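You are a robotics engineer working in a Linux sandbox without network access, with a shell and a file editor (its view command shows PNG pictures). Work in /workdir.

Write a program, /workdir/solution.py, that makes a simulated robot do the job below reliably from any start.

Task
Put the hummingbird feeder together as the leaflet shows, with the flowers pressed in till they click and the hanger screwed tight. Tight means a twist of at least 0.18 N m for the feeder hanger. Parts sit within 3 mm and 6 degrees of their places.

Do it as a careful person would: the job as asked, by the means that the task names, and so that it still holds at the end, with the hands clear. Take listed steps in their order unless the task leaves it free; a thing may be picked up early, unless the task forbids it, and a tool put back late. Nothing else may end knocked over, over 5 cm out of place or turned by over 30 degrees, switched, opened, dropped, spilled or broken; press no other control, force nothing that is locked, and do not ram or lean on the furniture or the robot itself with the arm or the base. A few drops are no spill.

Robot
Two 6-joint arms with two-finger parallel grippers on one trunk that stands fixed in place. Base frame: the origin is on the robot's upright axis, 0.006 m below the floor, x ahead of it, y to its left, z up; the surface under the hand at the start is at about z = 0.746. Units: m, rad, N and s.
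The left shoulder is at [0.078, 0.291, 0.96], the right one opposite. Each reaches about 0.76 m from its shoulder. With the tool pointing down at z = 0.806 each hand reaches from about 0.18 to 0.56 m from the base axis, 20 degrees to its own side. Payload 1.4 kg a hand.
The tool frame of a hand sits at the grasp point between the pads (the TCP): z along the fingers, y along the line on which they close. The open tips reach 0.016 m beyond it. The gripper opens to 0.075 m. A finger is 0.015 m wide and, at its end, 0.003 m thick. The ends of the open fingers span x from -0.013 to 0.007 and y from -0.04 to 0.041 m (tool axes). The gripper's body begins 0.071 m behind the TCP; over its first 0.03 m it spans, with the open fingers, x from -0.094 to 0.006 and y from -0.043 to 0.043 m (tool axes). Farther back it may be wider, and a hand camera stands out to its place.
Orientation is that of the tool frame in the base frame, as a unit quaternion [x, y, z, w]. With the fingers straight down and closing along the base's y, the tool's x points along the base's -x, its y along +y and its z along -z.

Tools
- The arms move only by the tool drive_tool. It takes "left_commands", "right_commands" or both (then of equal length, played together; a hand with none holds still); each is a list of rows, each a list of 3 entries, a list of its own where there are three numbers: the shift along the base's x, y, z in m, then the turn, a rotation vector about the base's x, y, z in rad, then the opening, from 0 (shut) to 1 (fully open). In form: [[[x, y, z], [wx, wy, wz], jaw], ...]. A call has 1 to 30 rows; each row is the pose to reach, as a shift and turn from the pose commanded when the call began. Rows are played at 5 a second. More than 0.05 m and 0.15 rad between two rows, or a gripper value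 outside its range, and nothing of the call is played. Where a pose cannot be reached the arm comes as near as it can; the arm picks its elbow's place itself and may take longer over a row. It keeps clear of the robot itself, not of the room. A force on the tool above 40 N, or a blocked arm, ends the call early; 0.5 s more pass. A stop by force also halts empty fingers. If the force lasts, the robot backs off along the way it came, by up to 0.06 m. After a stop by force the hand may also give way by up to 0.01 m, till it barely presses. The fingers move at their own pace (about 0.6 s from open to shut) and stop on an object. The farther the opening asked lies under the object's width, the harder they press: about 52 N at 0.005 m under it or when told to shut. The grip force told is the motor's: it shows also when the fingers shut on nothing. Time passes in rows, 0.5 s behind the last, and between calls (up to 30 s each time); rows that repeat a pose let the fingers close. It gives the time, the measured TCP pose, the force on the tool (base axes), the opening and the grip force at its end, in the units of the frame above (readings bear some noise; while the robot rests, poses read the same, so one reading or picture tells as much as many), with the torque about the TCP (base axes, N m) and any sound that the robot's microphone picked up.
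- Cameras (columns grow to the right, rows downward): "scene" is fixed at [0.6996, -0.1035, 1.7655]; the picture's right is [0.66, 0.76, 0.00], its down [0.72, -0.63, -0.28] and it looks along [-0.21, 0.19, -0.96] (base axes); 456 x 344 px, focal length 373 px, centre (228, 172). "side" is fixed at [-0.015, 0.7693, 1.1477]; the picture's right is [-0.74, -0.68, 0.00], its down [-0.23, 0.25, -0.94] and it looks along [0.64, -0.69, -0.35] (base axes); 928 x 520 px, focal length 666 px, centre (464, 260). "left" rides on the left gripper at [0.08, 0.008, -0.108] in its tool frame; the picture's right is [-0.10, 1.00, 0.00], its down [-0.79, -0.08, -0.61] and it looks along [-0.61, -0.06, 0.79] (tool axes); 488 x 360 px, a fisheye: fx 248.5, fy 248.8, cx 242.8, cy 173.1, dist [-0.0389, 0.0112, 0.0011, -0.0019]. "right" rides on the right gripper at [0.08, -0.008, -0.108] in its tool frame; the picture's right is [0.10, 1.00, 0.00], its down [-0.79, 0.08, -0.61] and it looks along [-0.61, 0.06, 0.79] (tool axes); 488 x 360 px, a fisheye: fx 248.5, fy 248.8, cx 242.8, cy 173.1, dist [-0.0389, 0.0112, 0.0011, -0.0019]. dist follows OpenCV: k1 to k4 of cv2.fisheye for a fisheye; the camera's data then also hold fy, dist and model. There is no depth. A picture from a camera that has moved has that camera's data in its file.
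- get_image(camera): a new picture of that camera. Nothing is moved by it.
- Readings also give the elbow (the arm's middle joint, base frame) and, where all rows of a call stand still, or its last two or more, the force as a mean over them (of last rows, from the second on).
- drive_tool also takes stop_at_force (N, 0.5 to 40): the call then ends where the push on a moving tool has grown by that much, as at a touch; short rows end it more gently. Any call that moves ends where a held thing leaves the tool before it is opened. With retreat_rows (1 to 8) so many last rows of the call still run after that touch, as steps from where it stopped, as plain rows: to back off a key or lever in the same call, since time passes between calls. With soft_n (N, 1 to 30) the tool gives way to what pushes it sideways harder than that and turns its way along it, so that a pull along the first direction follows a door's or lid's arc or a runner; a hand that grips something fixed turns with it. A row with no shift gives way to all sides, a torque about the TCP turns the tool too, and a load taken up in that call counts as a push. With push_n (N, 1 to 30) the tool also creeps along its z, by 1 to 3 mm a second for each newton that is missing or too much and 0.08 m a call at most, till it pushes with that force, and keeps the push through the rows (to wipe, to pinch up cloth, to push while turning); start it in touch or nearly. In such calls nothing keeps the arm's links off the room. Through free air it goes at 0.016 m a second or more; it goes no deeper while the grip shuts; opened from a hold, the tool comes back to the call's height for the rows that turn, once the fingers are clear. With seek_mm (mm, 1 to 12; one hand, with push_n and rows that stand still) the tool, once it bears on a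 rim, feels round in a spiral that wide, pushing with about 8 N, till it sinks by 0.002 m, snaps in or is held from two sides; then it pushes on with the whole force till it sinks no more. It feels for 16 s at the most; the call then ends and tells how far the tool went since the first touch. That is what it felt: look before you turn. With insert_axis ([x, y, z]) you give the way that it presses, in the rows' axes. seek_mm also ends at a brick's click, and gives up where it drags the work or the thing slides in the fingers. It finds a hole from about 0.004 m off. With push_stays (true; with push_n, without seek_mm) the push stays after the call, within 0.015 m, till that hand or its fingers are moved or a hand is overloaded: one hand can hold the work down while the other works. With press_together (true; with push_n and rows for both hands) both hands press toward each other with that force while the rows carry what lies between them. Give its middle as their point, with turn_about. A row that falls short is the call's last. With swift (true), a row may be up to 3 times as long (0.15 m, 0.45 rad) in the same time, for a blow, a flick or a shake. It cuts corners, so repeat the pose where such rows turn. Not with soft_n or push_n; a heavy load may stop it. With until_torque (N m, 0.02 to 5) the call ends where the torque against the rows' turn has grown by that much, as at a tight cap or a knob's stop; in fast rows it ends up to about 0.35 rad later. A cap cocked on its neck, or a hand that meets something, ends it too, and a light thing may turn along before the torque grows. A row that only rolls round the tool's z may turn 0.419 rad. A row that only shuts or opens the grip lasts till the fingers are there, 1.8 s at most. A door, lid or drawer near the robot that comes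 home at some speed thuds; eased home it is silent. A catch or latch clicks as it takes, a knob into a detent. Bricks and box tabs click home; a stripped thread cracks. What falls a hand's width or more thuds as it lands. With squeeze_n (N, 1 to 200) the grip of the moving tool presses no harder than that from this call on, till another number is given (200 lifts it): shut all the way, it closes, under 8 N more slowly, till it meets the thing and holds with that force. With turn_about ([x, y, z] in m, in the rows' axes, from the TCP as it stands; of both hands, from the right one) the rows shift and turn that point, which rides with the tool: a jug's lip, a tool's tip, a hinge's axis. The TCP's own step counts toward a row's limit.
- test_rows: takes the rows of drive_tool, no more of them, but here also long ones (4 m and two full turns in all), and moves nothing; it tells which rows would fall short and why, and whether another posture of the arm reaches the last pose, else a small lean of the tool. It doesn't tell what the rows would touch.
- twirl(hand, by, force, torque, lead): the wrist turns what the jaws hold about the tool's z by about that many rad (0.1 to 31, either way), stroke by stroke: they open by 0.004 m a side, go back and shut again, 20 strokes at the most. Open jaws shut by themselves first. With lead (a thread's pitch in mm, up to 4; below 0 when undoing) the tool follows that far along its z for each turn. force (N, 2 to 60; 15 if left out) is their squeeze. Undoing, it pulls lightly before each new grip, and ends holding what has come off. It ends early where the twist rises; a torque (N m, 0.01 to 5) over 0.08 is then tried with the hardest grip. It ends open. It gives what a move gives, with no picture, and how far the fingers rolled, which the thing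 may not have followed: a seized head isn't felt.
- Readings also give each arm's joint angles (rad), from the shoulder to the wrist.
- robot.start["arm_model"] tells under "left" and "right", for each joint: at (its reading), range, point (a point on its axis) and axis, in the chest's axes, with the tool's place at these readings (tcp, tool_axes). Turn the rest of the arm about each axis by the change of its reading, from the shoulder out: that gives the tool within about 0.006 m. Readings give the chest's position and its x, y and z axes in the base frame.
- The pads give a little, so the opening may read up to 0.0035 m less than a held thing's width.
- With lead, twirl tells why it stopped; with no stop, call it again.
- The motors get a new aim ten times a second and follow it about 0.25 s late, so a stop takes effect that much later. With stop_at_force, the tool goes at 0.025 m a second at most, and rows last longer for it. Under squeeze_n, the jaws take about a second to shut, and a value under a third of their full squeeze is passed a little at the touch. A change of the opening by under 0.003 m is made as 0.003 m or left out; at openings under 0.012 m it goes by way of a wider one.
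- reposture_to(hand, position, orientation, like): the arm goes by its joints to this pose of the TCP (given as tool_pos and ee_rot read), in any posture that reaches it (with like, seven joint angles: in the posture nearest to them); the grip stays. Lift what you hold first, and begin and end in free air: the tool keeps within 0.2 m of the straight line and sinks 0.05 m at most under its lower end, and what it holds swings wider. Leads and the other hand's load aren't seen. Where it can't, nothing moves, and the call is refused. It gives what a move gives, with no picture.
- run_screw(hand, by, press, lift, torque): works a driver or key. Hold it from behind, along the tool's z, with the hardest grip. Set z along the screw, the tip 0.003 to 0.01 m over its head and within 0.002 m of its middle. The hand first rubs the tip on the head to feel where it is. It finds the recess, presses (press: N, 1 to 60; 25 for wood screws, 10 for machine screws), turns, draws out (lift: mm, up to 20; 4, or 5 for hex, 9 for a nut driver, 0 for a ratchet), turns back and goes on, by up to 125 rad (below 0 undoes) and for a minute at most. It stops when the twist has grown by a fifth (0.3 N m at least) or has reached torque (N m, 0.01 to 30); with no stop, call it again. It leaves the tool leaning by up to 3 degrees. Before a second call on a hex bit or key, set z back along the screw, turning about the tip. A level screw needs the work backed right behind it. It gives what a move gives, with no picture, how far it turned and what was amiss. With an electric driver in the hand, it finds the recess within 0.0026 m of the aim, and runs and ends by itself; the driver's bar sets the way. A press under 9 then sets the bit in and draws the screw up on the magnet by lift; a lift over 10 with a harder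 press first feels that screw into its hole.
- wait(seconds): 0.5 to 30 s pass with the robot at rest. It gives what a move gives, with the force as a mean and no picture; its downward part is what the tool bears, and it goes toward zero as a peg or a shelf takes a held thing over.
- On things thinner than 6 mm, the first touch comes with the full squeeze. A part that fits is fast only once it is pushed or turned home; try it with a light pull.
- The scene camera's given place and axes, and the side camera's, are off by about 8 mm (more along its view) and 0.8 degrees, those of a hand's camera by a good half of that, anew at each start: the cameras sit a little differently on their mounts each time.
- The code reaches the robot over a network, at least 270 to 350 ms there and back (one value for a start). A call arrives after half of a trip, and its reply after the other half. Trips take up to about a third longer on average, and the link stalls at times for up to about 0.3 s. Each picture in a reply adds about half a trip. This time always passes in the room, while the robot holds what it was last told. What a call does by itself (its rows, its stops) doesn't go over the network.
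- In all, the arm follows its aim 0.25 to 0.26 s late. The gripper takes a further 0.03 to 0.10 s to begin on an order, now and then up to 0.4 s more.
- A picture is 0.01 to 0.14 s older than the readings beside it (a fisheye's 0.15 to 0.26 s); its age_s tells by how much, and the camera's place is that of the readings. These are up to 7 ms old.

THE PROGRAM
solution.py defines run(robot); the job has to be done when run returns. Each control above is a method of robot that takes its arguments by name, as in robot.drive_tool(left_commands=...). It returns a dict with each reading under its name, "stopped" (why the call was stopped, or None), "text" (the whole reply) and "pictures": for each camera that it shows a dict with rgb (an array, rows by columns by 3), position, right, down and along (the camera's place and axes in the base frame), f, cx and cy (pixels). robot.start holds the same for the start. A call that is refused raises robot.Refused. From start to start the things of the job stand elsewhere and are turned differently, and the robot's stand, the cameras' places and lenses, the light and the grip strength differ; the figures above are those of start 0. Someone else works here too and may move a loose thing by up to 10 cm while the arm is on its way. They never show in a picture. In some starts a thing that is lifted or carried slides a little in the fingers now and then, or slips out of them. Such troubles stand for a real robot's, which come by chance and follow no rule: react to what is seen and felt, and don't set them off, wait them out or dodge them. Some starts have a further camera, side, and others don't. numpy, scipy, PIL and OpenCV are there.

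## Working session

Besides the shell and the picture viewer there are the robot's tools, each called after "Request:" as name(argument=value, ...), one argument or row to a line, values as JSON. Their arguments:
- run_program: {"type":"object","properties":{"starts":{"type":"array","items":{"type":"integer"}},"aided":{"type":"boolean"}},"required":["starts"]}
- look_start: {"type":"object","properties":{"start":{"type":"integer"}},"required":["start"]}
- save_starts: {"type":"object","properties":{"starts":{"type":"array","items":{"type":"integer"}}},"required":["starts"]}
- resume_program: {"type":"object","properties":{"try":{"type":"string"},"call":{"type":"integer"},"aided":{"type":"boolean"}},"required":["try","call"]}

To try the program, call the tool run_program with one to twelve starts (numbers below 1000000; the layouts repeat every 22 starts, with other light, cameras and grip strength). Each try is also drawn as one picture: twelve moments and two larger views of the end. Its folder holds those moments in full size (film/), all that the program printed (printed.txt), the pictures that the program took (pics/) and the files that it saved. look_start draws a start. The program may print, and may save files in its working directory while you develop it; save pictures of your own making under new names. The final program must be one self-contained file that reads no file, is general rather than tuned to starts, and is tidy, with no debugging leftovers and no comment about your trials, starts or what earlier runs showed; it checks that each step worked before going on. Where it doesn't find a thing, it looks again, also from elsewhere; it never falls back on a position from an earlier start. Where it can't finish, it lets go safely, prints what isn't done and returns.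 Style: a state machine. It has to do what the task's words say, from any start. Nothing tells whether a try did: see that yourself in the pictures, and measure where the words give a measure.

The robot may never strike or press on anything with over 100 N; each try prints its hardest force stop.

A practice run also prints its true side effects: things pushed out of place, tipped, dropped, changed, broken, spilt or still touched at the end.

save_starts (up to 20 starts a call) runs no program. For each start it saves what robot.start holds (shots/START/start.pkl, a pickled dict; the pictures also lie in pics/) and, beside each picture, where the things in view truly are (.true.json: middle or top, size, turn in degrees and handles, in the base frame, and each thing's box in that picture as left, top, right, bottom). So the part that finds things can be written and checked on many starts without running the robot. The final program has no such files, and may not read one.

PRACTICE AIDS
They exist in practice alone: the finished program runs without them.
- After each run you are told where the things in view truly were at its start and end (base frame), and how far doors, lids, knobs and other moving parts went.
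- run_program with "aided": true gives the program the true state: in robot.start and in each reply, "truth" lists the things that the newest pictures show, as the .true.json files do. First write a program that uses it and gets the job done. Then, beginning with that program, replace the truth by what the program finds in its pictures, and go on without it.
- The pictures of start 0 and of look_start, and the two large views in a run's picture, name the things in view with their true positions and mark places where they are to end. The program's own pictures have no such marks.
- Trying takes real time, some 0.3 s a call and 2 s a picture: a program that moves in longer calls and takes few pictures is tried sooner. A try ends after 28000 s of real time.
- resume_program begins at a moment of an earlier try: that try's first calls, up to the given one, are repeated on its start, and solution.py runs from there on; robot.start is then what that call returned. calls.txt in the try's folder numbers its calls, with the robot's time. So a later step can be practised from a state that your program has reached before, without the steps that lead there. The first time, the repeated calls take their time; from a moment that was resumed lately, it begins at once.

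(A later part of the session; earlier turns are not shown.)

```bash
cd /workdir && cat src/a_geometry.py src/b_picture.py src/c_shapes.py
```

```text
from collections import namedtuple
from functools import cached_property, lru_cache

import cv2
import numpy as np
from scipy.spatial import ConvexHull
from scipy.spatial.transform import Rotation

# ---------------------------------------------------------------------------
# Poses (4 x 4 matrices, base frame unless the name says otherwise)
# ---------------------------------------------------------------------------
MM = 1e-3
DEG = np.pi / 180
EX, EY, EZ = np.eye(3)
HANDS = ("left", "right")
OTHER = {"left": "right", "right": "left"}
norm = np.linalg.norm


def unit(v):
    v = np.asarray(v, float)
    return v / np.maximum(norm(v, axis=-1, keepdims=True), 1e-12)


def skew(v):
    return np.array([[0, -v[2], v[1]], [v[2], 0, -v[0]], [-v[1], v[0], 0]], float)


def rot(v):
    """Rotation matrix of a rotation vector."""
    angle = norm(v)
    if angle < 1e-12:
        return np.eye(3)
    k = skew(v) / angle
    return np.eye(3) + np.sin(angle) * k + (1 - np.cos(angle)) * k @ k


def rotvec(matrix):
    return Rotation.from_matrix(matrix[:3, :3]).as_rotvec()


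def pose(position=(0, 0, 0), axes=None):
    out = np.eye(4)
    out[:3, 3] = position
    if axes is not None:
        out[:3, :3] = axes
    return out


def inv(t):
    return pose(-t[:3, :3].T @ t[:3, 3], t[:3, :3].T)


def apply(t, points):
    return np.asarray(points, float) @ t[:3, :3].T + t[:3, 3]


def moved(t, step):
    """The pose shifted by step[:3] and, if given, turned about its origin by step[3:]."""
    step = np.asarray(step, float)
    return pose(t[:3, 3] + step[:3], rot(step[3:]) @ t[:3, :3] if len(step) > 3 else t[:3, :3])


def step_to(a, b):
    """The step for which moved(a, step) is b."""
    return np.r_[b[:3, 3] - a[:3, 3], rotvec(b[:3, :3] @ a[:3, :3].T)]


def turned(t, turn, centre):
    """The pose turned about a point."""
    r = rot(turn)
    return pose(centre - r @ centre, r) @ t


def turn_onto(a, b):
    """Shortest rotation vector that takes direction a to direction b."""
    a, b = unit(a), unit(b)
    axis = np.cross(a, b)
    if norm(axis) < 1e-9 and a @ b < 0:
        return np.pi * unit(np.cross(a, EX if abs(a[0]) < 0.9 else EY))
    return unit(axis) * np.arctan2(norm(axis), a @ b)


def angle_between(a, b):
    return norm(turn_onto(a, b))


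def tilt_of(t):
    return np.arccos(np.clip(t[2, 2], -1, 1))


def wrap(angle, period=2 * np.pi):
    return (angle + period / 2) % period - period / 2


def distance_to_line(points, a, b):
    """Distance of points from the stretch between a and b."""
    share = np.clip((points - a) @ (b - a) / max((b - a) @ (b - a), 1e-12), 0, 1)
    return norm(points - a - share[..., None] * (b - a), axis=-1)


@lru_cache(maxsize=4096)
def tool_axes(yaw, pitch):
    """Fingers down, tipped forward by pitch (the camera goes under), heading along yaw."""
    return rot(EZ * yaw) @ rot(-EY * pitch) @ np.diag([-1.0, 1.0, -1.0])


# ---------------------------------------------------------------------------
# Arm kinematics
# ---------------------------------------------------------------------------
class Kinematics:
    """Forward and closed-form inverse kinematics of one arm."""

    USED = [0, 1, 3, 4, 5, 6]
    ZERO = np.array([0, 0, np.pi / 2, 0, np.pi / 2, 0])    # upper arm up, the rest straight ahead

    def __init__(self, start, hand):
        model = start["arm_model"][hand]
        chest = np.array(start["chest position"], float)
        self.range = np.array(model["range"])[self.USED]
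        self.zero = np.array(model["at"])[self.USED]
        self.points = np.array(model["point"])[self.USED] + chest
        self.axes = unit(np.array(model["axis"])[self.USED])
        axes = Rotation.from_matrix(np.array(model["tool_axes"]).T).as_matrix()
        self.tool = pose(np.array(model["tcp"]) + chest, axes)
        tool, points, axes = self.chain(self.ZERO)
        self.zero, self.points, self.axes = self.ZERO, points, np.round(axes)
        self.tool = pose(tool[:3, 3], np.round(tool[:3, :3]))
        self.base = points[0]
        self.wrist = apply(inv(self.tool), [points[4, 0], points[3, 1], points[3, 2]])

    def chain(self, q):
        """The tool's pose, and a point on and the direction of each joint's axis."""
        r, t = np.eye(3), np.zeros(3)
        points, axes = np.empty((6, 3)), np.empty((6, 3))
        for i in range(6):
            points[i], axes[i] = r @ self.points[i] + t, r @ self.axes[i]
            r = r @ rot(self.axes[i] * (q[i] - self.zero[i]))
            t = points[i] - r @ self.points[i]
        return pose(t, r) @ self.tool, points, axes

    def jacobian(self, q):
        tool, points, axes = self.chain(q)
        return np.vstack([np.cross(axes, tool[:3, 3] - points).T, axes.T])

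    def solve(self, tools, offsets=0.0):
        """Joint angles for (..., 4, 4) tool poses, and the least room (rad) to any limit."""
        p = self.points
        x, z = tools[..., :3, 0], tools[..., :3, 2]
        wrist = tools[..., :3, 3] + tools[..., :3, :3] @ self.wrist - [p[0, 0], p[0, 1], p[1, 2]]
        yaw = np.arctan2(wrist[..., 1], wrist[..., 0])
        ahead = np.stack([np.cos(yaw), np.sin(yaw), 0 * yaw], -1)
        aside = np.stack([-np.sin(yaw), np.cos(yaw), 0 * yaw], -1)
        pitch = np.arctan2(-z[..., 2], (z * ahead).sum(-1))
        swing = np.arcsin(np.clip((z * aside).sum(-1), -1, 1))
        under = -ahead * np.sin(pitch)[..., None] - EZ * np.cos(pitch)[..., None]
        roll = np.arctan2((np.cross(under, x) * z).sum(-1), (under * x).sum(-1))
        link = p[4, 0] - p[3, 0]
        r = np.hypot(wrist[..., 0], wrist[..., 1]) - (p[1, 0] - p[0, 0]) - link * np.cos(pitch)
        h = wrist[..., 2] + link * np.sin(pitch)
        upper, fore, span = norm(p[2] - p[1]), norm(p[3] - p[2]), np.hypot(r, h)
        bend = np.arccos(np.clip((span**2 - upper**2 - fore**2) / (2 * upper * fore), -1, 1))
        lean = np.arctan2(r, h) - np.arctan2(fore * np.sin(bend), upper + fore * np.cos(bend))
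        elbow = bend - np.arctan2(p[3, 0] - p[2, 0], p[3, 2] - p[2, 2])
        q = np.stack([yaw, lean, elbow, pitch - lean - elbow, swing, roll], -1)
        q = q * self.axes.sum(1) + self.ZERO - offsets
        room = np.minimum(q - self.range[:, 0], self.range[:, 1] - q).min(-1)
        return q, np.minimum(room, bend - 0.2 - 10 * np.maximum(span - upper - fore, 0))

    def bearing(self, point):
        return np.arctan2(point[1] - self.base[1], point[0] - self.base[0])

    def distance(self, point):
        return norm(np.asarray(point)[..., :2] - self.base[:2], axis=-1)


# ---------------------------------------------------------------------------
# Pictures
# ---------------------------------------------------------------------------
RED, YELLOW, GREEN, DARK = range(4)


def sample(image, px):
    """Bilinear lookup of a one-channel picture at (..., 2) pixel positions."""
    h, w = image.shape
    u, v = np.clip(px[..., 0], 0, w - 1.001), np.clip(px[..., 1], 0, h - 1.001)
    i, j = v.astype(int), u.astype(int)
    a, b = v - i, u - j
    return ((1 - a) * ((1 - b) * image[i, j] + b * image[i, j + 1])
            + a * ((1 - b) * image[i + 1, j] + b * image[i + 1, j + 1]))


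class Picture:
    """A white-balanced picture with its lens model, colour scores and colour masks."""

    def __init__(self, name, data):
        self.name = name
        self.focal = np.array([data["f"], data.get("fy", data["f"])])
        self.centre = np.array([data["cx"], data["cy"]])
        self.dist = np.array(data["dist"]) if data.get("model") == "fisheye" else None
        axes = np.array([data["right"], data["down"], data["along"]]).T
        self.given = pose(data["position"], Rotation.from_matrix(axes).as_matrix())
        self.pose = self.given
        rgb = cv2.GaussianBlur(np.asarray(data["rgb"], np.float32), (0, 0), 0.6)
        self.size = np.array(rgb.shape[1::-1])
        self.rgb = rgb / self.cast(rgb)
        r, g, b = np.moveaxis(self.rgb, -1, 0)
        level = self.rgb.max(-1) + 12
        self.score = [r - g, np.minimum(r, g) - b, g - r, -60 * np.log(self.rgb.mean(-1) + 60)]
        self.mask = [(r - g > 0.36 * level) & (g - b < 0.3 * (r - b)),
                     (r - b > 0.42 * level) & (g - b > 0.42 * (r - b)) & (r > 0.95 * g),
                     (g - r > 0.16 * level) & (g - b > 0.1 * level)]

    @staticmethod
    def cast(rgb):
        """The colour of the nearly grey surfaces."""
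        px = rgb[::4, ::4].reshape(-1, 3)
        px = px[(px.min(1) > 45) & (px.max(1) < 245)]
        px = px / px.mean(1, keepdims=True)
        cast = np.ones(3, np.float32)
        for spread in (0.25, 0.1, 0.05):
            near = px[np.abs(px - cast).max(1) < spread]
            if len(near) > 200:
                cast = np.median(near, 0)
        return cast

    def distort(self, angle):
        return angle * np.polyval(np.r_[self.dist[::-1], 1], angle**2)

    def project(self, points):
        """Pixels of points given in the camera's frame."""
        xy, z = points[..., :2], points[..., 2:]
        if self.dist is None:
            return xy / np.maximum(z, 1e-3) * self.focal + self.centre
        r = np.maximum(norm(xy, axis=-1, keepdims=True), 1e-12)
        return xy / r * self.distort(np.minimum(np.arctan2(r, z), 1.5)) * self.focal + self.centre

    def rays(self, px):
        """Unit directions of pixels, in the camera's frame."""
        xy = (np.asarray(px, float) - self.centre) / self.focal
        if self.dist is None:
            return unit(np.concatenate([xy, np.ones_like(xy[..., :1])], -1))
        angle = r = norm(xy, axis=-1, keepdims=True)
        for _ in range(5):
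            angle = angle + r - self.distort(angle)
        return np.concatenate([unit(xy) * np.sin(angle), np.cos(angle)], -1)

    def pixels(self, points):
        return self.project(apply(inv(self.pose), points))

    def on_level(self, px, z):
        """Where the pixels' rays meet the level plane at height z."""
        d = self.rays(px) @ self.pose[:3, :3].T
        return self.pose[:3, 3] + d * (z - self.pose[2, 3]) / np.minimum(d[..., 2:], -1e-3)

    def shows(self, px):
        """Which pixels lie in the picture."""
        inside = ((px > 2) & (px < self.size - 3)).all(-1)
        if self.dist is not None:
            inside &= norm((px - self.centre) / self.focal, axis=-1) < 1.0
        return inside

    def edges(self, px, normals, colours, reach):
        """Offset along each outward normal to where its colour falls off, and how steeply."""
        steps = np.arange(-reach - 1, reach + 1.01, 0.5)
        lines = px[:, None] + steps[:, None] * normals[:, None]
        profile = np.zeros(lines.shape[:2])
        for colour in np.unique(colours):
            profile[colours == colour] = sample(self.score[colour], lines[colours == colour])
        fall, steps = profile[:, :-2] - profile[:, 2:], steps[1:-1]
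        peaks = (fall[:, 1:-1] >= fall[:, :-2]) & (fall[:, 1:-1] >= fall[:, 2:])
        best = (fall[:, 1:-1] * peaks * (1 - 0.4 * (steps[1:-1] / reach)**2)).argmax(1)
        rows = np.arange(len(px))
        a, b, c = fall[rows, best], fall[rows, best + 1], fall[rows, best + 2]
        offset = steps[best + 1] + 0.25 * np.clip((c - a) / np.maximum(2 * b - a - c, 1e-6), -1, 1)
        return offset, b * peaks[rows, best]


# ---------------------------------------------------------------------------
# Shapes (a part's origin is the middle of its underside, its z is its axis)
# ---------------------------------------------------------------------------
def circle(radius, z, count=24, centre=(0, 0)):
    """Points on a level circle that is given in mm."""
    a = np.arange(count) * 2 * np.pi / count
    return np.stack([centre[0] + radius * np.cos(a), centre[1] + radius * np.sin(a), z + 0 * a], 1) * MM


def lathe(profile, count=24, centre=(0, 0)):
    """Corners of a turned solid, from (radius, height) pairs in mm."""
    return np.vstack([circle(r, z, count, centre) for r, z in profile])


def box(xs, ys, zs):
    """Corners of a box whose spans are given in mm."""
    return np.array([[x, y, z] for x in xs for y in ys for z in zs]) * MM


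def bar(a, b, radius):
    """Corners of a round bar between two points; the radius is in mm."""
    end = circle(radius, 0, 8) @ rot(turn_onto(EZ, b - a)).T
    return np.vstack([a + end, b + end])


def along(corners, spacing):
    """Evenly spaced points on a closed polygon, and the direction there."""
    sides = np.roll(corners, -1, 0) - corners
    ends = np.cumsum(norm(sides, axis=1))
    count = int(np.clip(ends[-1] / spacing, 8, 120))
    at = (np.arange(count) + 0.5) * ends[-1] / count
    side = np.searchsorted(ends, at)
    direction = unit(sides[side])
    return corners[side] + sides[side] - direction * (ends[side] - at)[:, None], direction


class Hull:
    """A convex solid, for lines of sight and clearances."""

    def __init__(self, corners):
        self.corners = corners
        self.planes = np.unique(ConvexHull(corners).equations.round(6), axis=0)
        self.centre = (corners.max(0) + corners.min(0)) / 2
        self.radius = norm(corners - self.centre, axis=1).max()

    def heights(self, points):
        return points @ self.planes[:, :3].T + self.planes[:, 3]

    def distance(self, points):
        return self.heights(points).max(-1)

    def skin(self, spacing):
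        """Its corners, and points on its edges about that far apart."""
        faces = self.corners[ConvexHull(self.corners).simplices]
        points = np.linspace(faces, np.roll(faces, 1, 1), 16).reshape(-1, 3)
        return np.vstack([self.corners, points[np.unique(points // spacing, axis=0, return_index=True)[1]]])

    def hides(self, eye, points, margin):
        """Which points lie behind the solid, grown by the margin, as seen from the eye."""
        a, b = self.heights(eye) - margin, self.heights(points) - margin
        share = a / np.where(a == b, 1e-12, a - b)
        enter = np.where(a > 0, np.where(b > 0, 2, share), 0).max(-1)
        leave = np.where((a <= 0) & (b > 0), share, 1).min(-1)
        return enter < leave


class Shape:
    """A kind of part: how it looks, what room it takes and how it can rest on the table.

    lit and shaded: (colour, corners) of convex solids; from above, the lit ones stand out
    against the shaded ones.  wires: (colour, closed polygon, radius).  holes: (colour, rim,
    +1 in an upper face or -1 in a lower one).  bulk: corners of the solids that block the view.
    brim: points on its thin outer pieces.
    fold: how often the look repeats in a turn (0: round).  rests: tilts at which it can lie.
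    """

    def __init__(self, name, colour, fold, rests, bulk, lit, shaded=(), wires=(), holes=(),
                 brim=np.zeros((0, 3))):
        self.name, self.colour, self.fold = name, colour, fold
        self.rests = [tilt * DEG for tilt in rests]
        self.lit, self.shaded, self.wires, self.holes = list(lit), list(shaded), wires, holes
        self.hulls = [Hull(corners) for corners in bulk]
        self.screens = self.hulls + ([Hull(brim)] if shaded else [])
        self.points = np.vstack(bulk + [brim])
        self.radius, self.height = norm(self.points[:, :2], axis=1).max(), self.points[:, 2].max()
        self.middle = EZ * self.height / 2
        self.drums = [(norm(c[:, :2], axis=1).max(), c[:, 2].min(), c[:, 2].max()) for c in bulk + [brim] if len(c)]

    def outline(self, eye, focal):
        """Outline points seen from the eye, their outward directions and their colours."""
        view = rot(turn_onto(EZ, self.middle - eye))
        pixel = norm(self.middle - eye) / focal

        def flat(points):
            p = (points - eye) @ view
            return p[:, :2] / np.maximum(p[:, 2:], 1e-3)

        def rim(corners, spacing):
            points, tangent = along(corners, spacing * pixel)
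            return points, unit(np.cross(tangent, points - eye))

        pieces, areas = [], []
        for i, (colour, corners) in enumerate(self.lit + self.shaded):
            layer = 1 if i < len(self.lit) or eye[2] < self.height else 0
            xy = flat(corners)
            order = cv2.convexHull(xy.astype(np.float32), returnPoints=False)[:, 0]
            areas.append((colour, layer, xy[order]))
            pieces.append(rim(corners[order], 2) + (colour, layer))
        for colour, corners, radius in self.wires:
            points, out = rim(corners, 3)
            pieces += [(points + s * radius * out, s * out, colour, 1) for s in (1, -1)]
        for colour, corners, side in self.holes:
            if side * unit(eye - corners[0])[2] > 0.2:
                pieces.append(rim(corners[::side], 1.5) + (colour, 2))
        points, out = (np.vstack([p[i] for p in pieces]) for i in (0, 1))
        colours, layers = (np.concatenate([np.full(len(p[0]), p[i]) for p in pieces]) for i in (2, 3))
        beside = points + 1.5 * pixel * out
        probes = np.stack([flat(beside), flat(points - 2.5 * pixel * out)])
        keep = np.ones(len(points), bool)
        for colour, layer, polygon in areas:
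            inward = (np.roll(polygon, -1, 0) - polygon)[:, ::-1] * [-1, 1]
            outer, inner = (probes @ inward.T >= (polygon * inward).sum(1)).all(-1)
            keep &= ~((colours == colour) & ((outer & (layers <= layer)) | (inner & (layers < layer))))
        for hull in self.hulls:
            keep &= ~hull.hides(eye, beside, -0.8 * MM)
        return points[keep], out[keep], colours[keep]

    def resting(self, xy, table, tilt, heading=0.0):
        """The pose in which it lies on the table with its middle over xy."""
        axes = rot(EZ * heading) @ rot(EX * tilt)
        origin = np.asarray(xy)[:2] - (axes @ self.middle)[:2]
        return pose(np.r_[origin, table - (self.points @ axes[2]).min()], axes)


PERCH_RADIUS, PERCH_Z = 90, 21
PORTS = circle(45, 11, 5)
EYE = circle(10.5, 0)[:, [0, 2, 1]] + EZ * 61.5 * MM
PETAL = [(5.1 * np.cos(a * DEG), 21.5 + 1.5 * np.sin(a * DEG)) for a in (-65, -30, 0, 30, 65)]

DISH = Shape(
    "dish", RED, 4, [0],
    bulk=[lathe([(57, 0), (68, 30)], 48), lathe([(5, 30), (5, 69)], 12), lathe([(2.5, 69), (2.5, 81)], 8)],
    lit=[(YELLOW, lathe([(2.4, 69), (2.4, 80), (1.5, 81)], 12))]
    + [(RED, bar(0.74 * end, end, 2.3)) for end in circle(PERCH_RADIUS, PERCH_Z, 4)],
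    wires=[(RED, circle(PERCH_RADIUS, PERCH_Z), 2.6 * MM)],
    brim=lathe([(PERCH_RADIUS + 3, PERCH_Z), (PERCH_RADIUS, PERCH_Z + 3)], 96))
COVER = Shape(
    "cover", RED, 5, [0],
    bulk=[lathe([(62, 0), (68, 8), (68, 11), (55, 11), (42, 11), (28, 11)], 48), lathe([(15, 11), (15, 31)])],
    lit=[(RED, lathe([(68, 9), (68, 11)], 72)), (RED, lathe([(15, 11), (15, 31)]))],
    holes=[(RED, port + circle(4.0, 0, 16), 1) for port in PORTS] + [(RED, circle(5.3, 31, 16), 1)])
FLOWER = Shape(
    "flower", YELLOW, 5, [0, 180, 73],
    bulk=[lathe([(4, 0), (4, 10.5)], 12), lathe([(9, 10.5), (9, 21)], 12)],
    lit=[(YELLOW, lathe(PETAL, 16, c / MM)) for c in circle(7.2, 0, 5)],
    shaded=[(YELLOW, lathe([(3.2, 0), (4, 1), (4, 10.5)], 16)), (YELLOW, lathe([(9, 10.5), (9, 21)]))],
    holes=[(YELLOW, circle(2.2, 22, 10), 1)], brim=lathe([(12, 21), (12, 23)]))
GUARD = Shape(
    "ant guard", GREEN, 0, [0, 180, 90],
    bulk=[lathe([(24, 0), (24, 16), (12, 16)], 32)],
    lit=[(GREEN, lathe([(23.8, 0.5), (23.8, 16)], 40))],
    holes=[(GREEN, circle(5.3, 16, 16), 1), (GREEN, circle(5.3, 0, 16), -1)])
HANGER = Shape(
    "hanger", YELLOW, 2, [0, 102],
    bulk=[lathe([(14, 0), (14, 17)]), lathe([(2.5, 17), (2.5, 34), (2.5, 50)], 8)],
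    lit=[(YELLOW, lathe([(13.2, 0), (13.8, 0.7), (13.8, 16.3), (13.2, 17)], 32)),
         (YELLOW, lathe([(2.5, 17), (2.5, 51)], 12))],
    wires=[(YELLOW, EYE, 2 * MM)], holes=[(YELLOW, circle(3, 0, 12), -1)],
    brim=np.vstack([EYE * 1.19 - EZ * 11.7 * MM + EY * y * MM for y in (-2, 2)]))


class Gripper:
    """The gripper's solids and its fingers' outline in the tool frame, at one opening."""

    name, fold, middle = "gripper", 0, np.zeros(3)
    EDGE = np.array([[-58, 0.8, -46.5], [-16.2, 0.2, 1.7], [-3.7, 0.1, 14.9], [6.2, 0.3, 15.8],
                     [6.8, 2.7, 15.5], [6.6, 7.6, -11.5], [6.3, 23.0, -47.7]]) * MM
    TIP = np.array([[7, 0, 16], [7, 2.7, 16], [-3, 0, 16], [-3, 2.7, 16],
                    [7, 0, -11.5], [7, 7.6, -11.5], [-28, 0, -11.5], [-24, 7.6, -11.5]]) * MM
    ROOT = np.vstack([TIP[4:], box((7, -60), (0, 24), (-48,)), box((7, -82), (0, 24), (-58, -72))])
    BODY = [Hull(box((-94, 6), (-52, 52), (-71, -110))),
            Hull(lathe([(32, -110), (32, -200)], 12, (-44, 0))),
            Hull(bar(np.array([-20, 0, -118]) * MM, np.array([87, 0, -118]) * MM, 6)),
            Hull(np.vstack([box((71, 103), (-20, 20), (-118,)), box((87,), (-20, 20), (-102, -134))]))]

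    def __init__(self, width):
        self.width = width
        self.fingers = [Hull((corners + EY * width / 2) * [1, side, 1])
                        for corners in (self.TIP, self.ROOT) for side in (1, -1)]
        self.hulls = self.fingers + self.BODY

    @cached_property
    def points(self):
        """Points on its surface, closest together at the fingertips."""
        return np.vstack([hull.skin((4 if i < 2 else 14) * MM) for i, hull in enumerate(self.hulls)])

    def outline(self, eye, focal):
        points, out = [], []
        for side in (1, -1):
            edge = (self.EDGE + EY * self.width / 2) * [1, side, 1]
            for a, b, count in zip(edge, edge[1:], (7, 8, 4, 2, 9, 10)):
                p = np.linspace(a, b, count + 2)[1:-1]
                points.append(p)
                out.append(side * unit(np.cross(b - a, p - eye)))
        points = np.vstack(points)
        return points, np.vstack(out), np.full(len(points), DARK)


@lru_cache(maxsize=None)
def gripper_by_tenths(tenths):
    return Gripper(tenths * 0.1 * MM)


def gripper_at(width):
    return gripper_by_tenths(round(width / (0.1 * MM)))
```

```bash
cd /workdir && cat src/d_fit.py src/e_world.py
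```

```text
# ---------------------------------------------------------------------------
# Fitting a shape's outline to a picture
# ---------------------------------------------------------------------------
class Trace:
    """The visible outline of a shape at a pose, in a picture."""

    def __init__(self, picture, shape, at, hidden):
        eye = picture.pose[:3, 3]
        points, out, colours = shape.outline(apply(inv(at), eye), picture.focal[0])
        points, out = apply(at, points), out @ at[:3, :3].T
        px = picture.pixels(points)
        keep = picture.shows(px)
        keep[keep] = ~hidden(points[keep])
        self.share = keep.mean() if len(keep) else 0.0
        self.points, out, self.colours, self.px = points[keep], out[keep], colours[keep], px[keep]
        shift = np.stack([picture.pixels(self.points + 1e-5 * e) - self.px for e in np.eye(3)], -1) * 1e5
        tangent = np.einsum("nij,nj->ni", shift, np.cross(self.points - eye, out))
        self.normals = unit(tangent[:, ::-1] * [1, -1])
        lever = self.points - apply(at, shape.middle)
        self.motion = np.concatenate([shift, np.cross(lever[:, None], shift)], -1)   # pixels per step

    def __len__(self):
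        return len(self.px)


class Fit:
    """The step (shift, and turn about its middle) that lays a shape on its edges in a picture.

    spread is the step's covariance beforehand.  information and pull are what the edges
    say about the step; support is the share of the visible outline that found its edge.
    """

    def __init__(self, picture, shape, at, spread, hidden):
        self.picture, self.shape, self.start, self.spread = picture, shape, at, spread
        self.step, self.pose = np.zeros(6), at
        self.support, self.surprise = 0.0, 0.0
        self.trace = Trace(picture, shape, at, hidden)
        self.share = self.trace.share
        if len(self.trace) < 10:
            return
        self.search()
        reach = np.sqrt(np.einsum("nij,jk,nik->n", self.trace.motion, spread, self.trace.motion).max())
        for reach in (6, 4, 3, 2, 2) if reach > 5 else (3, 2, 2):
            self.trace = Trace(picture, shape, self.pose, hidden)
            if len(self.trace) < 10:
                self.support = 0.0
                return
            self.refine(reach)

    @property
    def good(self):
        return self.support > 0.6 and self.surprise < 25 and self.share > 0.3

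    def take(self, step):
        self.step = step
        self.pose = moved(turned(self.start, step[3:], apply(self.start, self.shape.middle)), step[:3])

    def search(self):
        """Try all likely shifts across the picture."""
        trace, some = self.trace, slice(None, None, 1 + len(self.trace) // 90)
        mean = trace.motion.mean(0)
        across = mean @ self.spread @ mean.T
        span = np.minimum(3.5 * np.sqrt(np.diag(across)), 60) // 1.5
        shifts = 1.5 * np.stack(np.meshgrid(*(np.arange(-s, s + 1) for s in span)), -1).reshape(-1, 2)
        scaled = shifts @ np.linalg.inv(across)
        cost = (scaled * shifts).sum(1)
        steps = scaled[cost < 13] @ mean @ self.spread
        px = trace.px[some] + np.einsum("nij,kj->kni", trace.motion[some], steps)
        total = -0.015 * px.shape[1] * cost[cost < 13]
        for colour in np.unique(trace.colours[some]):
            mine = trace.colours[some] == colour
            image, out = self.picture.score[colour], 1.5 * trace.normals[some][mine]
            total += np.tanh((sample(image, px[:, mine] - out) - sample(image, px[:, mine] + out)) / 30).sum(1)
        self.take(steps[total.argmax()])

    def refine(self, reach):
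        trace = self.trace
        offset, strength = self.picture.edges(trace.px, trace.normals, trace.colours, reach)
        found = strength > np.maximum(2.5, 0.12 * np.percentile(strength, 75))
        rows = np.einsum("ni,nij->nj", trace.normals, trace.motion)
        offset = offset + rows @ self.step
        step, swell = self.step, 0.0                 # swell: blur moves all edges in or out alike
        for _ in range(3):
            miss = offset - rows @ step - swell
            weight = found / (1 + (miss / (0.3 * reach))**2) * min(1, 60 / len(trace)) / 0.5**2
            total, mixed = weight.sum() + 1 / 0.25**2, weight @ rows
            self.information = rows.T @ (rows * weight[:, None]) - np.outer(mixed, mixed) / total
            self.pull = rows.T @ (weight * offset) - mixed * (weight @ offset) / total
            force = np.linalg.solve(np.eye(6) + self.information @ self.spread, self.pull)
            step = self.spread @ force
            swell = weight @ (offset - rows @ step) / total
        self.take(step)
        self.miss, self.swell = offset - rows @ step - swell, swell
        self.surprise = step @ force
        self.support = (found * np.exp(-0.5 * (self.miss / 0.7)**2)).mean()


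# ---------------------------------------------------------------------------
# What is known about the arms, the cameras and the parts (one Kalman filter)
# ---------------------------------------------------------------------------
def lever(offset):
    """Carries a step (shift, turn) from one point to another that lies at the offset."""
    out = np.eye(6)
    out[:3, 3:] = -skew(offset)
    return out


def spread_of(shift, turn, axes=np.eye(3)):
    """Covariance of a step from deviations in mm and degrees along the given axes."""
    both = np.kron(np.eye(2), axes) * np.r_[np.multiply(shift, MM), np.multiply(turn, DEG)]
    return both @ both.T


class Arm:
    """One arm's readings, and the model of how its true pose differs from them."""

    # Joint offsets, base shift and lean, sag, play in the joints, camera mount, and
    # steps of the tool that grow as the elbow straightens beyond each of the knees.
    MEAN = np.r_[0, 8, 8, 0, 0, 0,   0, 0, -2, 0, -21,   0.5, 0, 8,   [0] * 30] * 1e-3
    PLAY = np.array([1.2, 0.6, 0.7, 1.5, 2.0, 2.5]) * 1e-3
    KNEES = np.array([0.95, 0.77, 0.62])
    DEVIATION = np.r_[12, 15, 15, 50, 50, 50,   10, 4, 4, 4, 12,   0.5, 1, 5,   PLAY * 1e3,
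                      5, 4, 5, 6, 6, 6,   np.kron([0.2, 1, 0.7], [20, 45, 25, 80, 80, 100])] * 1e-3
    OFFSET, BASE, SAG, LOOSE, MOUNT, STRETCH = (
        slice(a, b) for a, b in ((0, 6), (6, 11), (11, 14), (14, 20), (20, 26), (26, 44)))

    def __init__(self, name, start, index):
        self.name, self.index = name, index
        self.kinematics = Kinematics(start, name)
        self.errors = self.MEAN.copy()
        self.joints, self.backlash = np.array(start[name + "_joint angles"])[Kinematics.USED], 0.0
        self.read(start)
        self.given_mount = inv(self.reading) @ Picture(name, start["pictures"][name]).given

    def read(self, reply):
        """Takes in new readings and returns how far each joint has turned."""
        name = self.name
        self.reading = pose(reply[name + "_tool_pos"], Rotation.from_quat(reply[name + "_ee_rot"]).as_matrix())
        self.width = reply[name + "_grip_width"]
        self.force = np.array(reply.get(name + "_mean force", reply[name + "_wrist_force"]))
        self.moment = np.array(reply[name + "_moment"])
        turn = np.array(reply[name + "_joint angles"])[Kinematics.USED] - self.joints
        self.joints = self.joints + turn
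        self.backlash = np.clip(self.backlash - turn[0], -0.002, 0.002)
        return turn

    @property
    def mount(self):
        return moved(self.given_mount, self.errors[self.MOUNT])

    @property
    def stand(self):
        """The error in the place of the arm's base."""
        base = self.errors[self.BASE]
        return moved(turned(np.eye(4), np.r_[base[3:], 0], self.kinematics.base), base[:3])

    def model(self, reading, joints):
        """The true tool pose for these readings, and its change with each error term."""
        tool, points, axes = self.kinematics.chain(joints)
        weights = [(1, 15, points[1:3].mean(0)), (2, 10, points[2:4].mean(0)), (3, 4.5, points[4]),
                   (4, 4, apply(tool, [-0.044, 0, -0.16])), (5, 7, apply(tool, [-0.04, 0, -0.09]))]
        load = sum(-w * np.cross(axes, at - points)[:, 2] * (np.arange(6) <= j) for j, w, at in weights)
        sag = load[:, None] * np.array([[0, 1, 0, 0, 0, 0], [0, 0, 1, 0, 0, 0], [0, 0, 0, 1, 1, 1]]).T
        hang = np.tanh(load / 0.05) * [0, 0, 0, 0.0022, 0.0017, 0.003] + self.backlash * np.eye(6)[0]
        e = self.errors
        true_joints = joints + e[self.OFFSET] + sag @ e[self.SAG] + e[self.LOOSE] + hang
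        true = self.stand @ self.kinematics.chain(true_joints)[0] @ inv(tool) @ reading
        by_joint = self.kinematics.jacobian(true_joints)
        by_base = lever(true[:3, 3] - self.kinematics.base)[:, :5]
        by_stretch = np.kron(np.maximum(self.KNEES - joints[2], 0), np.kron(np.eye(2), rot(axes[0] * joints[0])))
        return (moved(true, by_stretch @ e[self.STRETCH]),
                np.hstack([by_joint, by_base, by_joint @ sag, by_joint, np.zeros((6, 6)), by_stretch]))

    @property
    def tool(self):
        return self.model(self.reading, self.joints)[0]

    def reading_for(self, tool):
        """The reading at which the tool truly has this pose."""
        reading = tool @ inv(self.tool) @ self.reading
        for _ in range(3):
            reading = tool @ inv(self.model(reading, self.kinematics.solve(reading)[0])[0]) @ reading
        return reading

    def posture(self, tools):
        """Joint readings for true tool poses, and the least room to any limit."""
        return self.kinematics.solve(inv(self.stand) @ tools, self.errors[self.OFFSET])

    def links(self, joints):
        """Ends and radius (mm) of the upper arm, the forearm, the wrist link and its motor."""
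        tool, p, axes = self.kinematics.chain(joints + self.errors[self.OFFSET])
        p, wrist = apply(self.stand, p), apply(self.stand @ tool, self.kinematics.wrist)
        motor = wrist + 1.9 * (p[4] - wrist)
        return [(p[1], p[2], 48), (p[2], p[3], 45), (p[3], wrist, 42), (wrist, motor, 34)]


class Part:
    """A part; its pose is relative to its holder: the table (None), an arm or another part."""

    def __init__(self, shape, at, index):
        self.shape, self.local, self.index = shape, at, index
        self.holder = None
        self.spin_known = False
        self.sightings = 0

    def rides_on(self, holder):
        return self.holder is holder or (isinstance(self.holder, Part) and self.holder.rides_on(holder))


class World:
    """Estimates the arms' and cameras' errors, the table's height and the parts' poses."""

    def __init__(self, start):
        self.covariance = np.zeros((0, 0))
        self.arms = {hand: Arm(hand, start, self.grow(Arm.DEVIATION)) for hand in HANDS}
        self.stands = {name: (np.zeros(6), self.grow([0.012] * 3 + [0.012] * 3))
                       for name in start["pictures"] if name not in HANDS}
        self.table, self.table_index = 0.74, self.grow([0.012])
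        self.parts, self.obstacles = [], []
        self.footprints = []         # places where something has been seen to stand on the table

    def grow(self, deviations):
        count = len(self.covariance)
        self.covariance = np.pad(self.covariance, (0, len(deviations)))
        self.covariance[count:, count:] = np.diag(np.square(deviations))
        return np.arange(count, len(self.covariance))

    def blank(self, rows=6):
        return np.zeros((rows, len(self.covariance)))

    def read(self, reply):
        for arm in self.arms.values():
            keep, index = np.exp(-np.abs(arm.read(reply)) / 0.05 - 0.1), arm.index[Arm.LOOSE]
            arm.errors[Arm.LOOSE] *= keep
            self.covariance[index] *= keep[:, None]
            self.covariance[:, index] *= keep
            self.covariance[index, index] += (1 - keep**2) * Arm.PLAY**2

    def frame(self, thing):
        """The pose of an arm's tool or of a part, and its change with the filter's state."""
        change = self.blank()
        if thing is None:
            return np.eye(4), change
        if isinstance(thing, Arm):
            at, change[:, thing.index] = thing.model(thing.reading, thing.joints)
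            return at, change
        return self.carried(thing.holder, thing.local, thing.index)

    def carried(self, holder, local, index):
        base, change = self.frame(holder)
        change = lever(base[:3, :3] @ local[:3, 3]) @ change
        change[:, index] += np.kron(np.eye(2), base[:3, :3])
        return base @ local, change

    def pose(self, thing):
        return self.frame(thing)[0]

    def middle(self, part):
        return apply(self.pose(part), part.shape.middle)

    def aim(self, picture):
        """Gives the picture its camera's true pose; returns that pose's change with the state."""
        if picture.name in self.arms:
            arm = self.arms[picture.name]
            picture.pose, change = self.carried(arm, arm.mount, arm.index[Arm.MOUNT])
        else:
            error, index = self.stands[picture.name]
            picture.pose, change = moved(picture.given, error), self.blank()
            change[:, index] = np.eye(6)
        return change

    def learn(self, rows, information, pull):
        """Kalman update from evidence, in information form, about rows @ state."""
        cross = self.covariance @ rows.T
        gain = cross @ np.linalg.inv(np.eye(len(rows)) + information @ rows @ cross)
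        step = gain @ pull
        self.covariance -= gain @ information @ cross.T
        self.covariance = (self.covariance + self.covariance.T) / 2
        self.table += step[self.table_index[0]]
        for arm in self.arms.values():
            arm.errors += step[arm.index]
        for error, index in self.stands.values():
            error += step[index]
        for part in self.parts:
            part.local = moved(part.local, step[part.index])

    def assume(self, rows, misses, deviations):
        weights = 1 / np.square(deviations)
        self.learn(np.atleast_2d(rows), np.diag(weights), weights * misses)

    def reset(self, part, holder, local, spread):
        """Forgets all about a part's pose and starts again from this one."""
        part.holder, part.local = holder, local
        self.covariance[part.index] = 0
        self.covariance[:, part.index] = 0
        self.covariance[np.ix_(part.index, part.index)] = spread

    def loosen(self, part, spread):
        """Allows for an unknown step (base axes, about its middle) of the part on its holder."""
        into = (np.kron(np.eye(2), self.pose(part.holder)[:3, :3].T)
                @ lever(self.pose(part)[:3, 3] - self.middle(part)))
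        self.covariance[np.ix_(part.index, part.index)] += into @ spread @ into.T

    def add(self, shape, at, doubt=15):
        part = Part(shape, at, self.grow([0] * 6))
        self.parts.append(part)
        self.put_on_table(part, at, doubt)
        self.footprints += list(apply(at, shape.hulls[0].corners)[:, :2])
        return part

    def table_places(self):
        """A grid of places that are known to be on the table."""
        sides = ConvexHull(self.footprints).equations
        places = np.mgrid[-0.5:0.8:0.01, -1:1:0.01].reshape(2, -1).T
        return places[(places @ sides[:, :2].T + sides[:, 2]).max(1) < 0]

    def put_on_table(self, part, at, doubt):
        self.reset(part, None, at, spread_of([doubt] * 3, [10] * 3))
        part.spin_known = part.shape is HANGER and tilt_of(at) > 1
        self.settle(part)

    def settle(self, part):
        """Uses that the part lies on the table, in the nearest of its resting tilts."""
        for _ in range(2):
            at, change = self.frame(part)
            tilt = min(part.shape.rests, key=lambda rest: abs(rest - tilt_of(at)))
            up = EZ * np.cos(tilt) + unit(at[2, :3] * [part.shape is not HANGER, 1, 0]) * np.sin(tilt)
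            rows, misses = change[3:5], turn_onto(at[:3, :3] @ up, EZ)[:2]
            if np.sin(tilt) > 0.1 and part.shape is not HANGER:      # free to roll
                hinge = unit(np.cross(EZ, at[:3, 2]))[None, :2]
                rows, misses = hinge @ rows, hinge @ misses
            self.assume(rows, misses, np.full(len(rows), 0.015 if np.sin(tilt) > 0.1 else 0.001))
            at, change = self.frame(part)
            change[2, self.table_index] -= 1
            self.assume(change[2], self.table - (part.shape.points @ up).min() - at[2, 3], [0.3 * MM])

    def attach(self, part, holder):
        """From now on the part moves with this holder."""
        at, change = self.frame(part)
        base, base_change = self.frame(holder)
        transfer = np.eye(len(self.covariance))
        transfer[part.index] = (np.kron(np.eye(2), base[:3, :3].T)
                                @ (change - lever(at[:3, 3] - base[:3, 3]) @ base_change))
        self.covariance = transfer @ self.covariance @ transfer.T
        part.holder, part.local = holder, inv(base) @ at

    def screen(self, picture, subject=None):
        """A test of which points the robot and the other parts hide from the camera."""
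        eye, solids = picture.pose[:3, 3], []
        for part in self.parts:
            if part is not subject:
                solids.append((inv(self.pose(part)), part.shape.screens, 0.5 * MM))
        for arm in self.arms.values():
            own, into = arm.name == picture.name, inv(arm.tool)
            if arm is not subject:
                held = isinstance(subject, Part) and subject.holder is arm
                gripper = gripper_at(arm.width + (6 * MM if held else 0))
                solids.append((into, gripper.hulls[:-2] if own else gripper.hulls, (1 if own else 2) * MM))
            if not own:
                solids.append((np.eye(4), [Hull(bar(*link)) for link in arm.links(arm.joints)], 0))

        def hidden(points):
            out = np.zeros(len(points), bool)
            for into, hulls, margin in solids:
                a, b = apply(into, eye), apply(into, points)
                for hull in hulls:
                    out |= hull.hides(a, b, margin)
            return out
        return hidden

    def relative(self, picture, thing, middle):
        """A thing's pose, and how its place before the camera changes with the state."""
        camera = self.aim(picture)
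        at, change = self.frame(thing)
        middle = apply(at, middle)
        return at, lever(middle - at[:3, 3]) @ change - lever(middle - picture.pose[:3, 3]) @ camera

    def match(self, picture, part, extra=0.0):
        """Fits a part to the picture, without learning from it yet."""
        shape = part.shape
        at, rows = self.relative(picture, part, shape.middle)
        spread, hidden = rows @ self.covariance @ rows.T + extra, self.screen(picture, part)
        count = 1 if part.spin_known or not shape.fold else {DISH: 12, COVER: 8}.get(shape, 4)
        spins = [pose(axes=rot(EZ * 2 * np.pi * i / count / max(shape.fold, 1))) for i in range(count)]
        fits = sorted((Fit(picture, shape, at @ spin, spread, hidden) for spin in spins), key=lambda f: -f.support)
        fits[0].lead = fits[0].support - fits[-1].support
        return fits[0]

    def accept(self, part, fit):
        part.local = inv(self.pose(part.holder)) @ fit.start
        _, rows = self.relative(fit.picture, part, part.shape.middle)
        self.learn(rows, fit.information, fit.pull)
        part.sightings += 1
        if not part.spin_known:
            part.spin_known = len(fit.trace) > 35 and fit.share > 0.5 and fit.picture.name in HANDS
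            self.loosen(part, spread_of([0] * 3, [0, 0, 3 if part.spin_known else 8], self.pose(part)[:3, :3]))

    def see_fingers(self, picture):
        """Finds the camera's place on the gripper from the outline of the fingers."""
        arm = self.arms[picture.name]
        at, rows = self.relative(picture, arm, Gripper.middle)
        fit = Fit(picture, gripper_at(arm.width), at, rows @ self.covariance @ rows.T, self.screen(picture, arm))
        if fit.support > 0.6 and fit.surprise < 30:
            self.learn(rows, fit.information, fit.pull)
        return fit

    def see(self, picture):
        """Learns from every part that the picture shows where it is expected; returns the fits."""
        if picture.name in self.arms:
            arm = self.arms[picture.name]
            arm.reading = picture.given @ inv(arm.given_mount)
        self.aim(picture)

        def size(part):
            return part.shape.radius / norm(self.middle(part) - picture.pose[:3, 3]) * picture.focal[0]

        fits = {}
        for part in sorted((p for p in self.parts if size(p) > 7), key=size, reverse=True):
            fit = fits[part] = self.match(picture, part)
            if fit.good:
                self.accept(part, fit)
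        self.aim(picture)
        return fits
```

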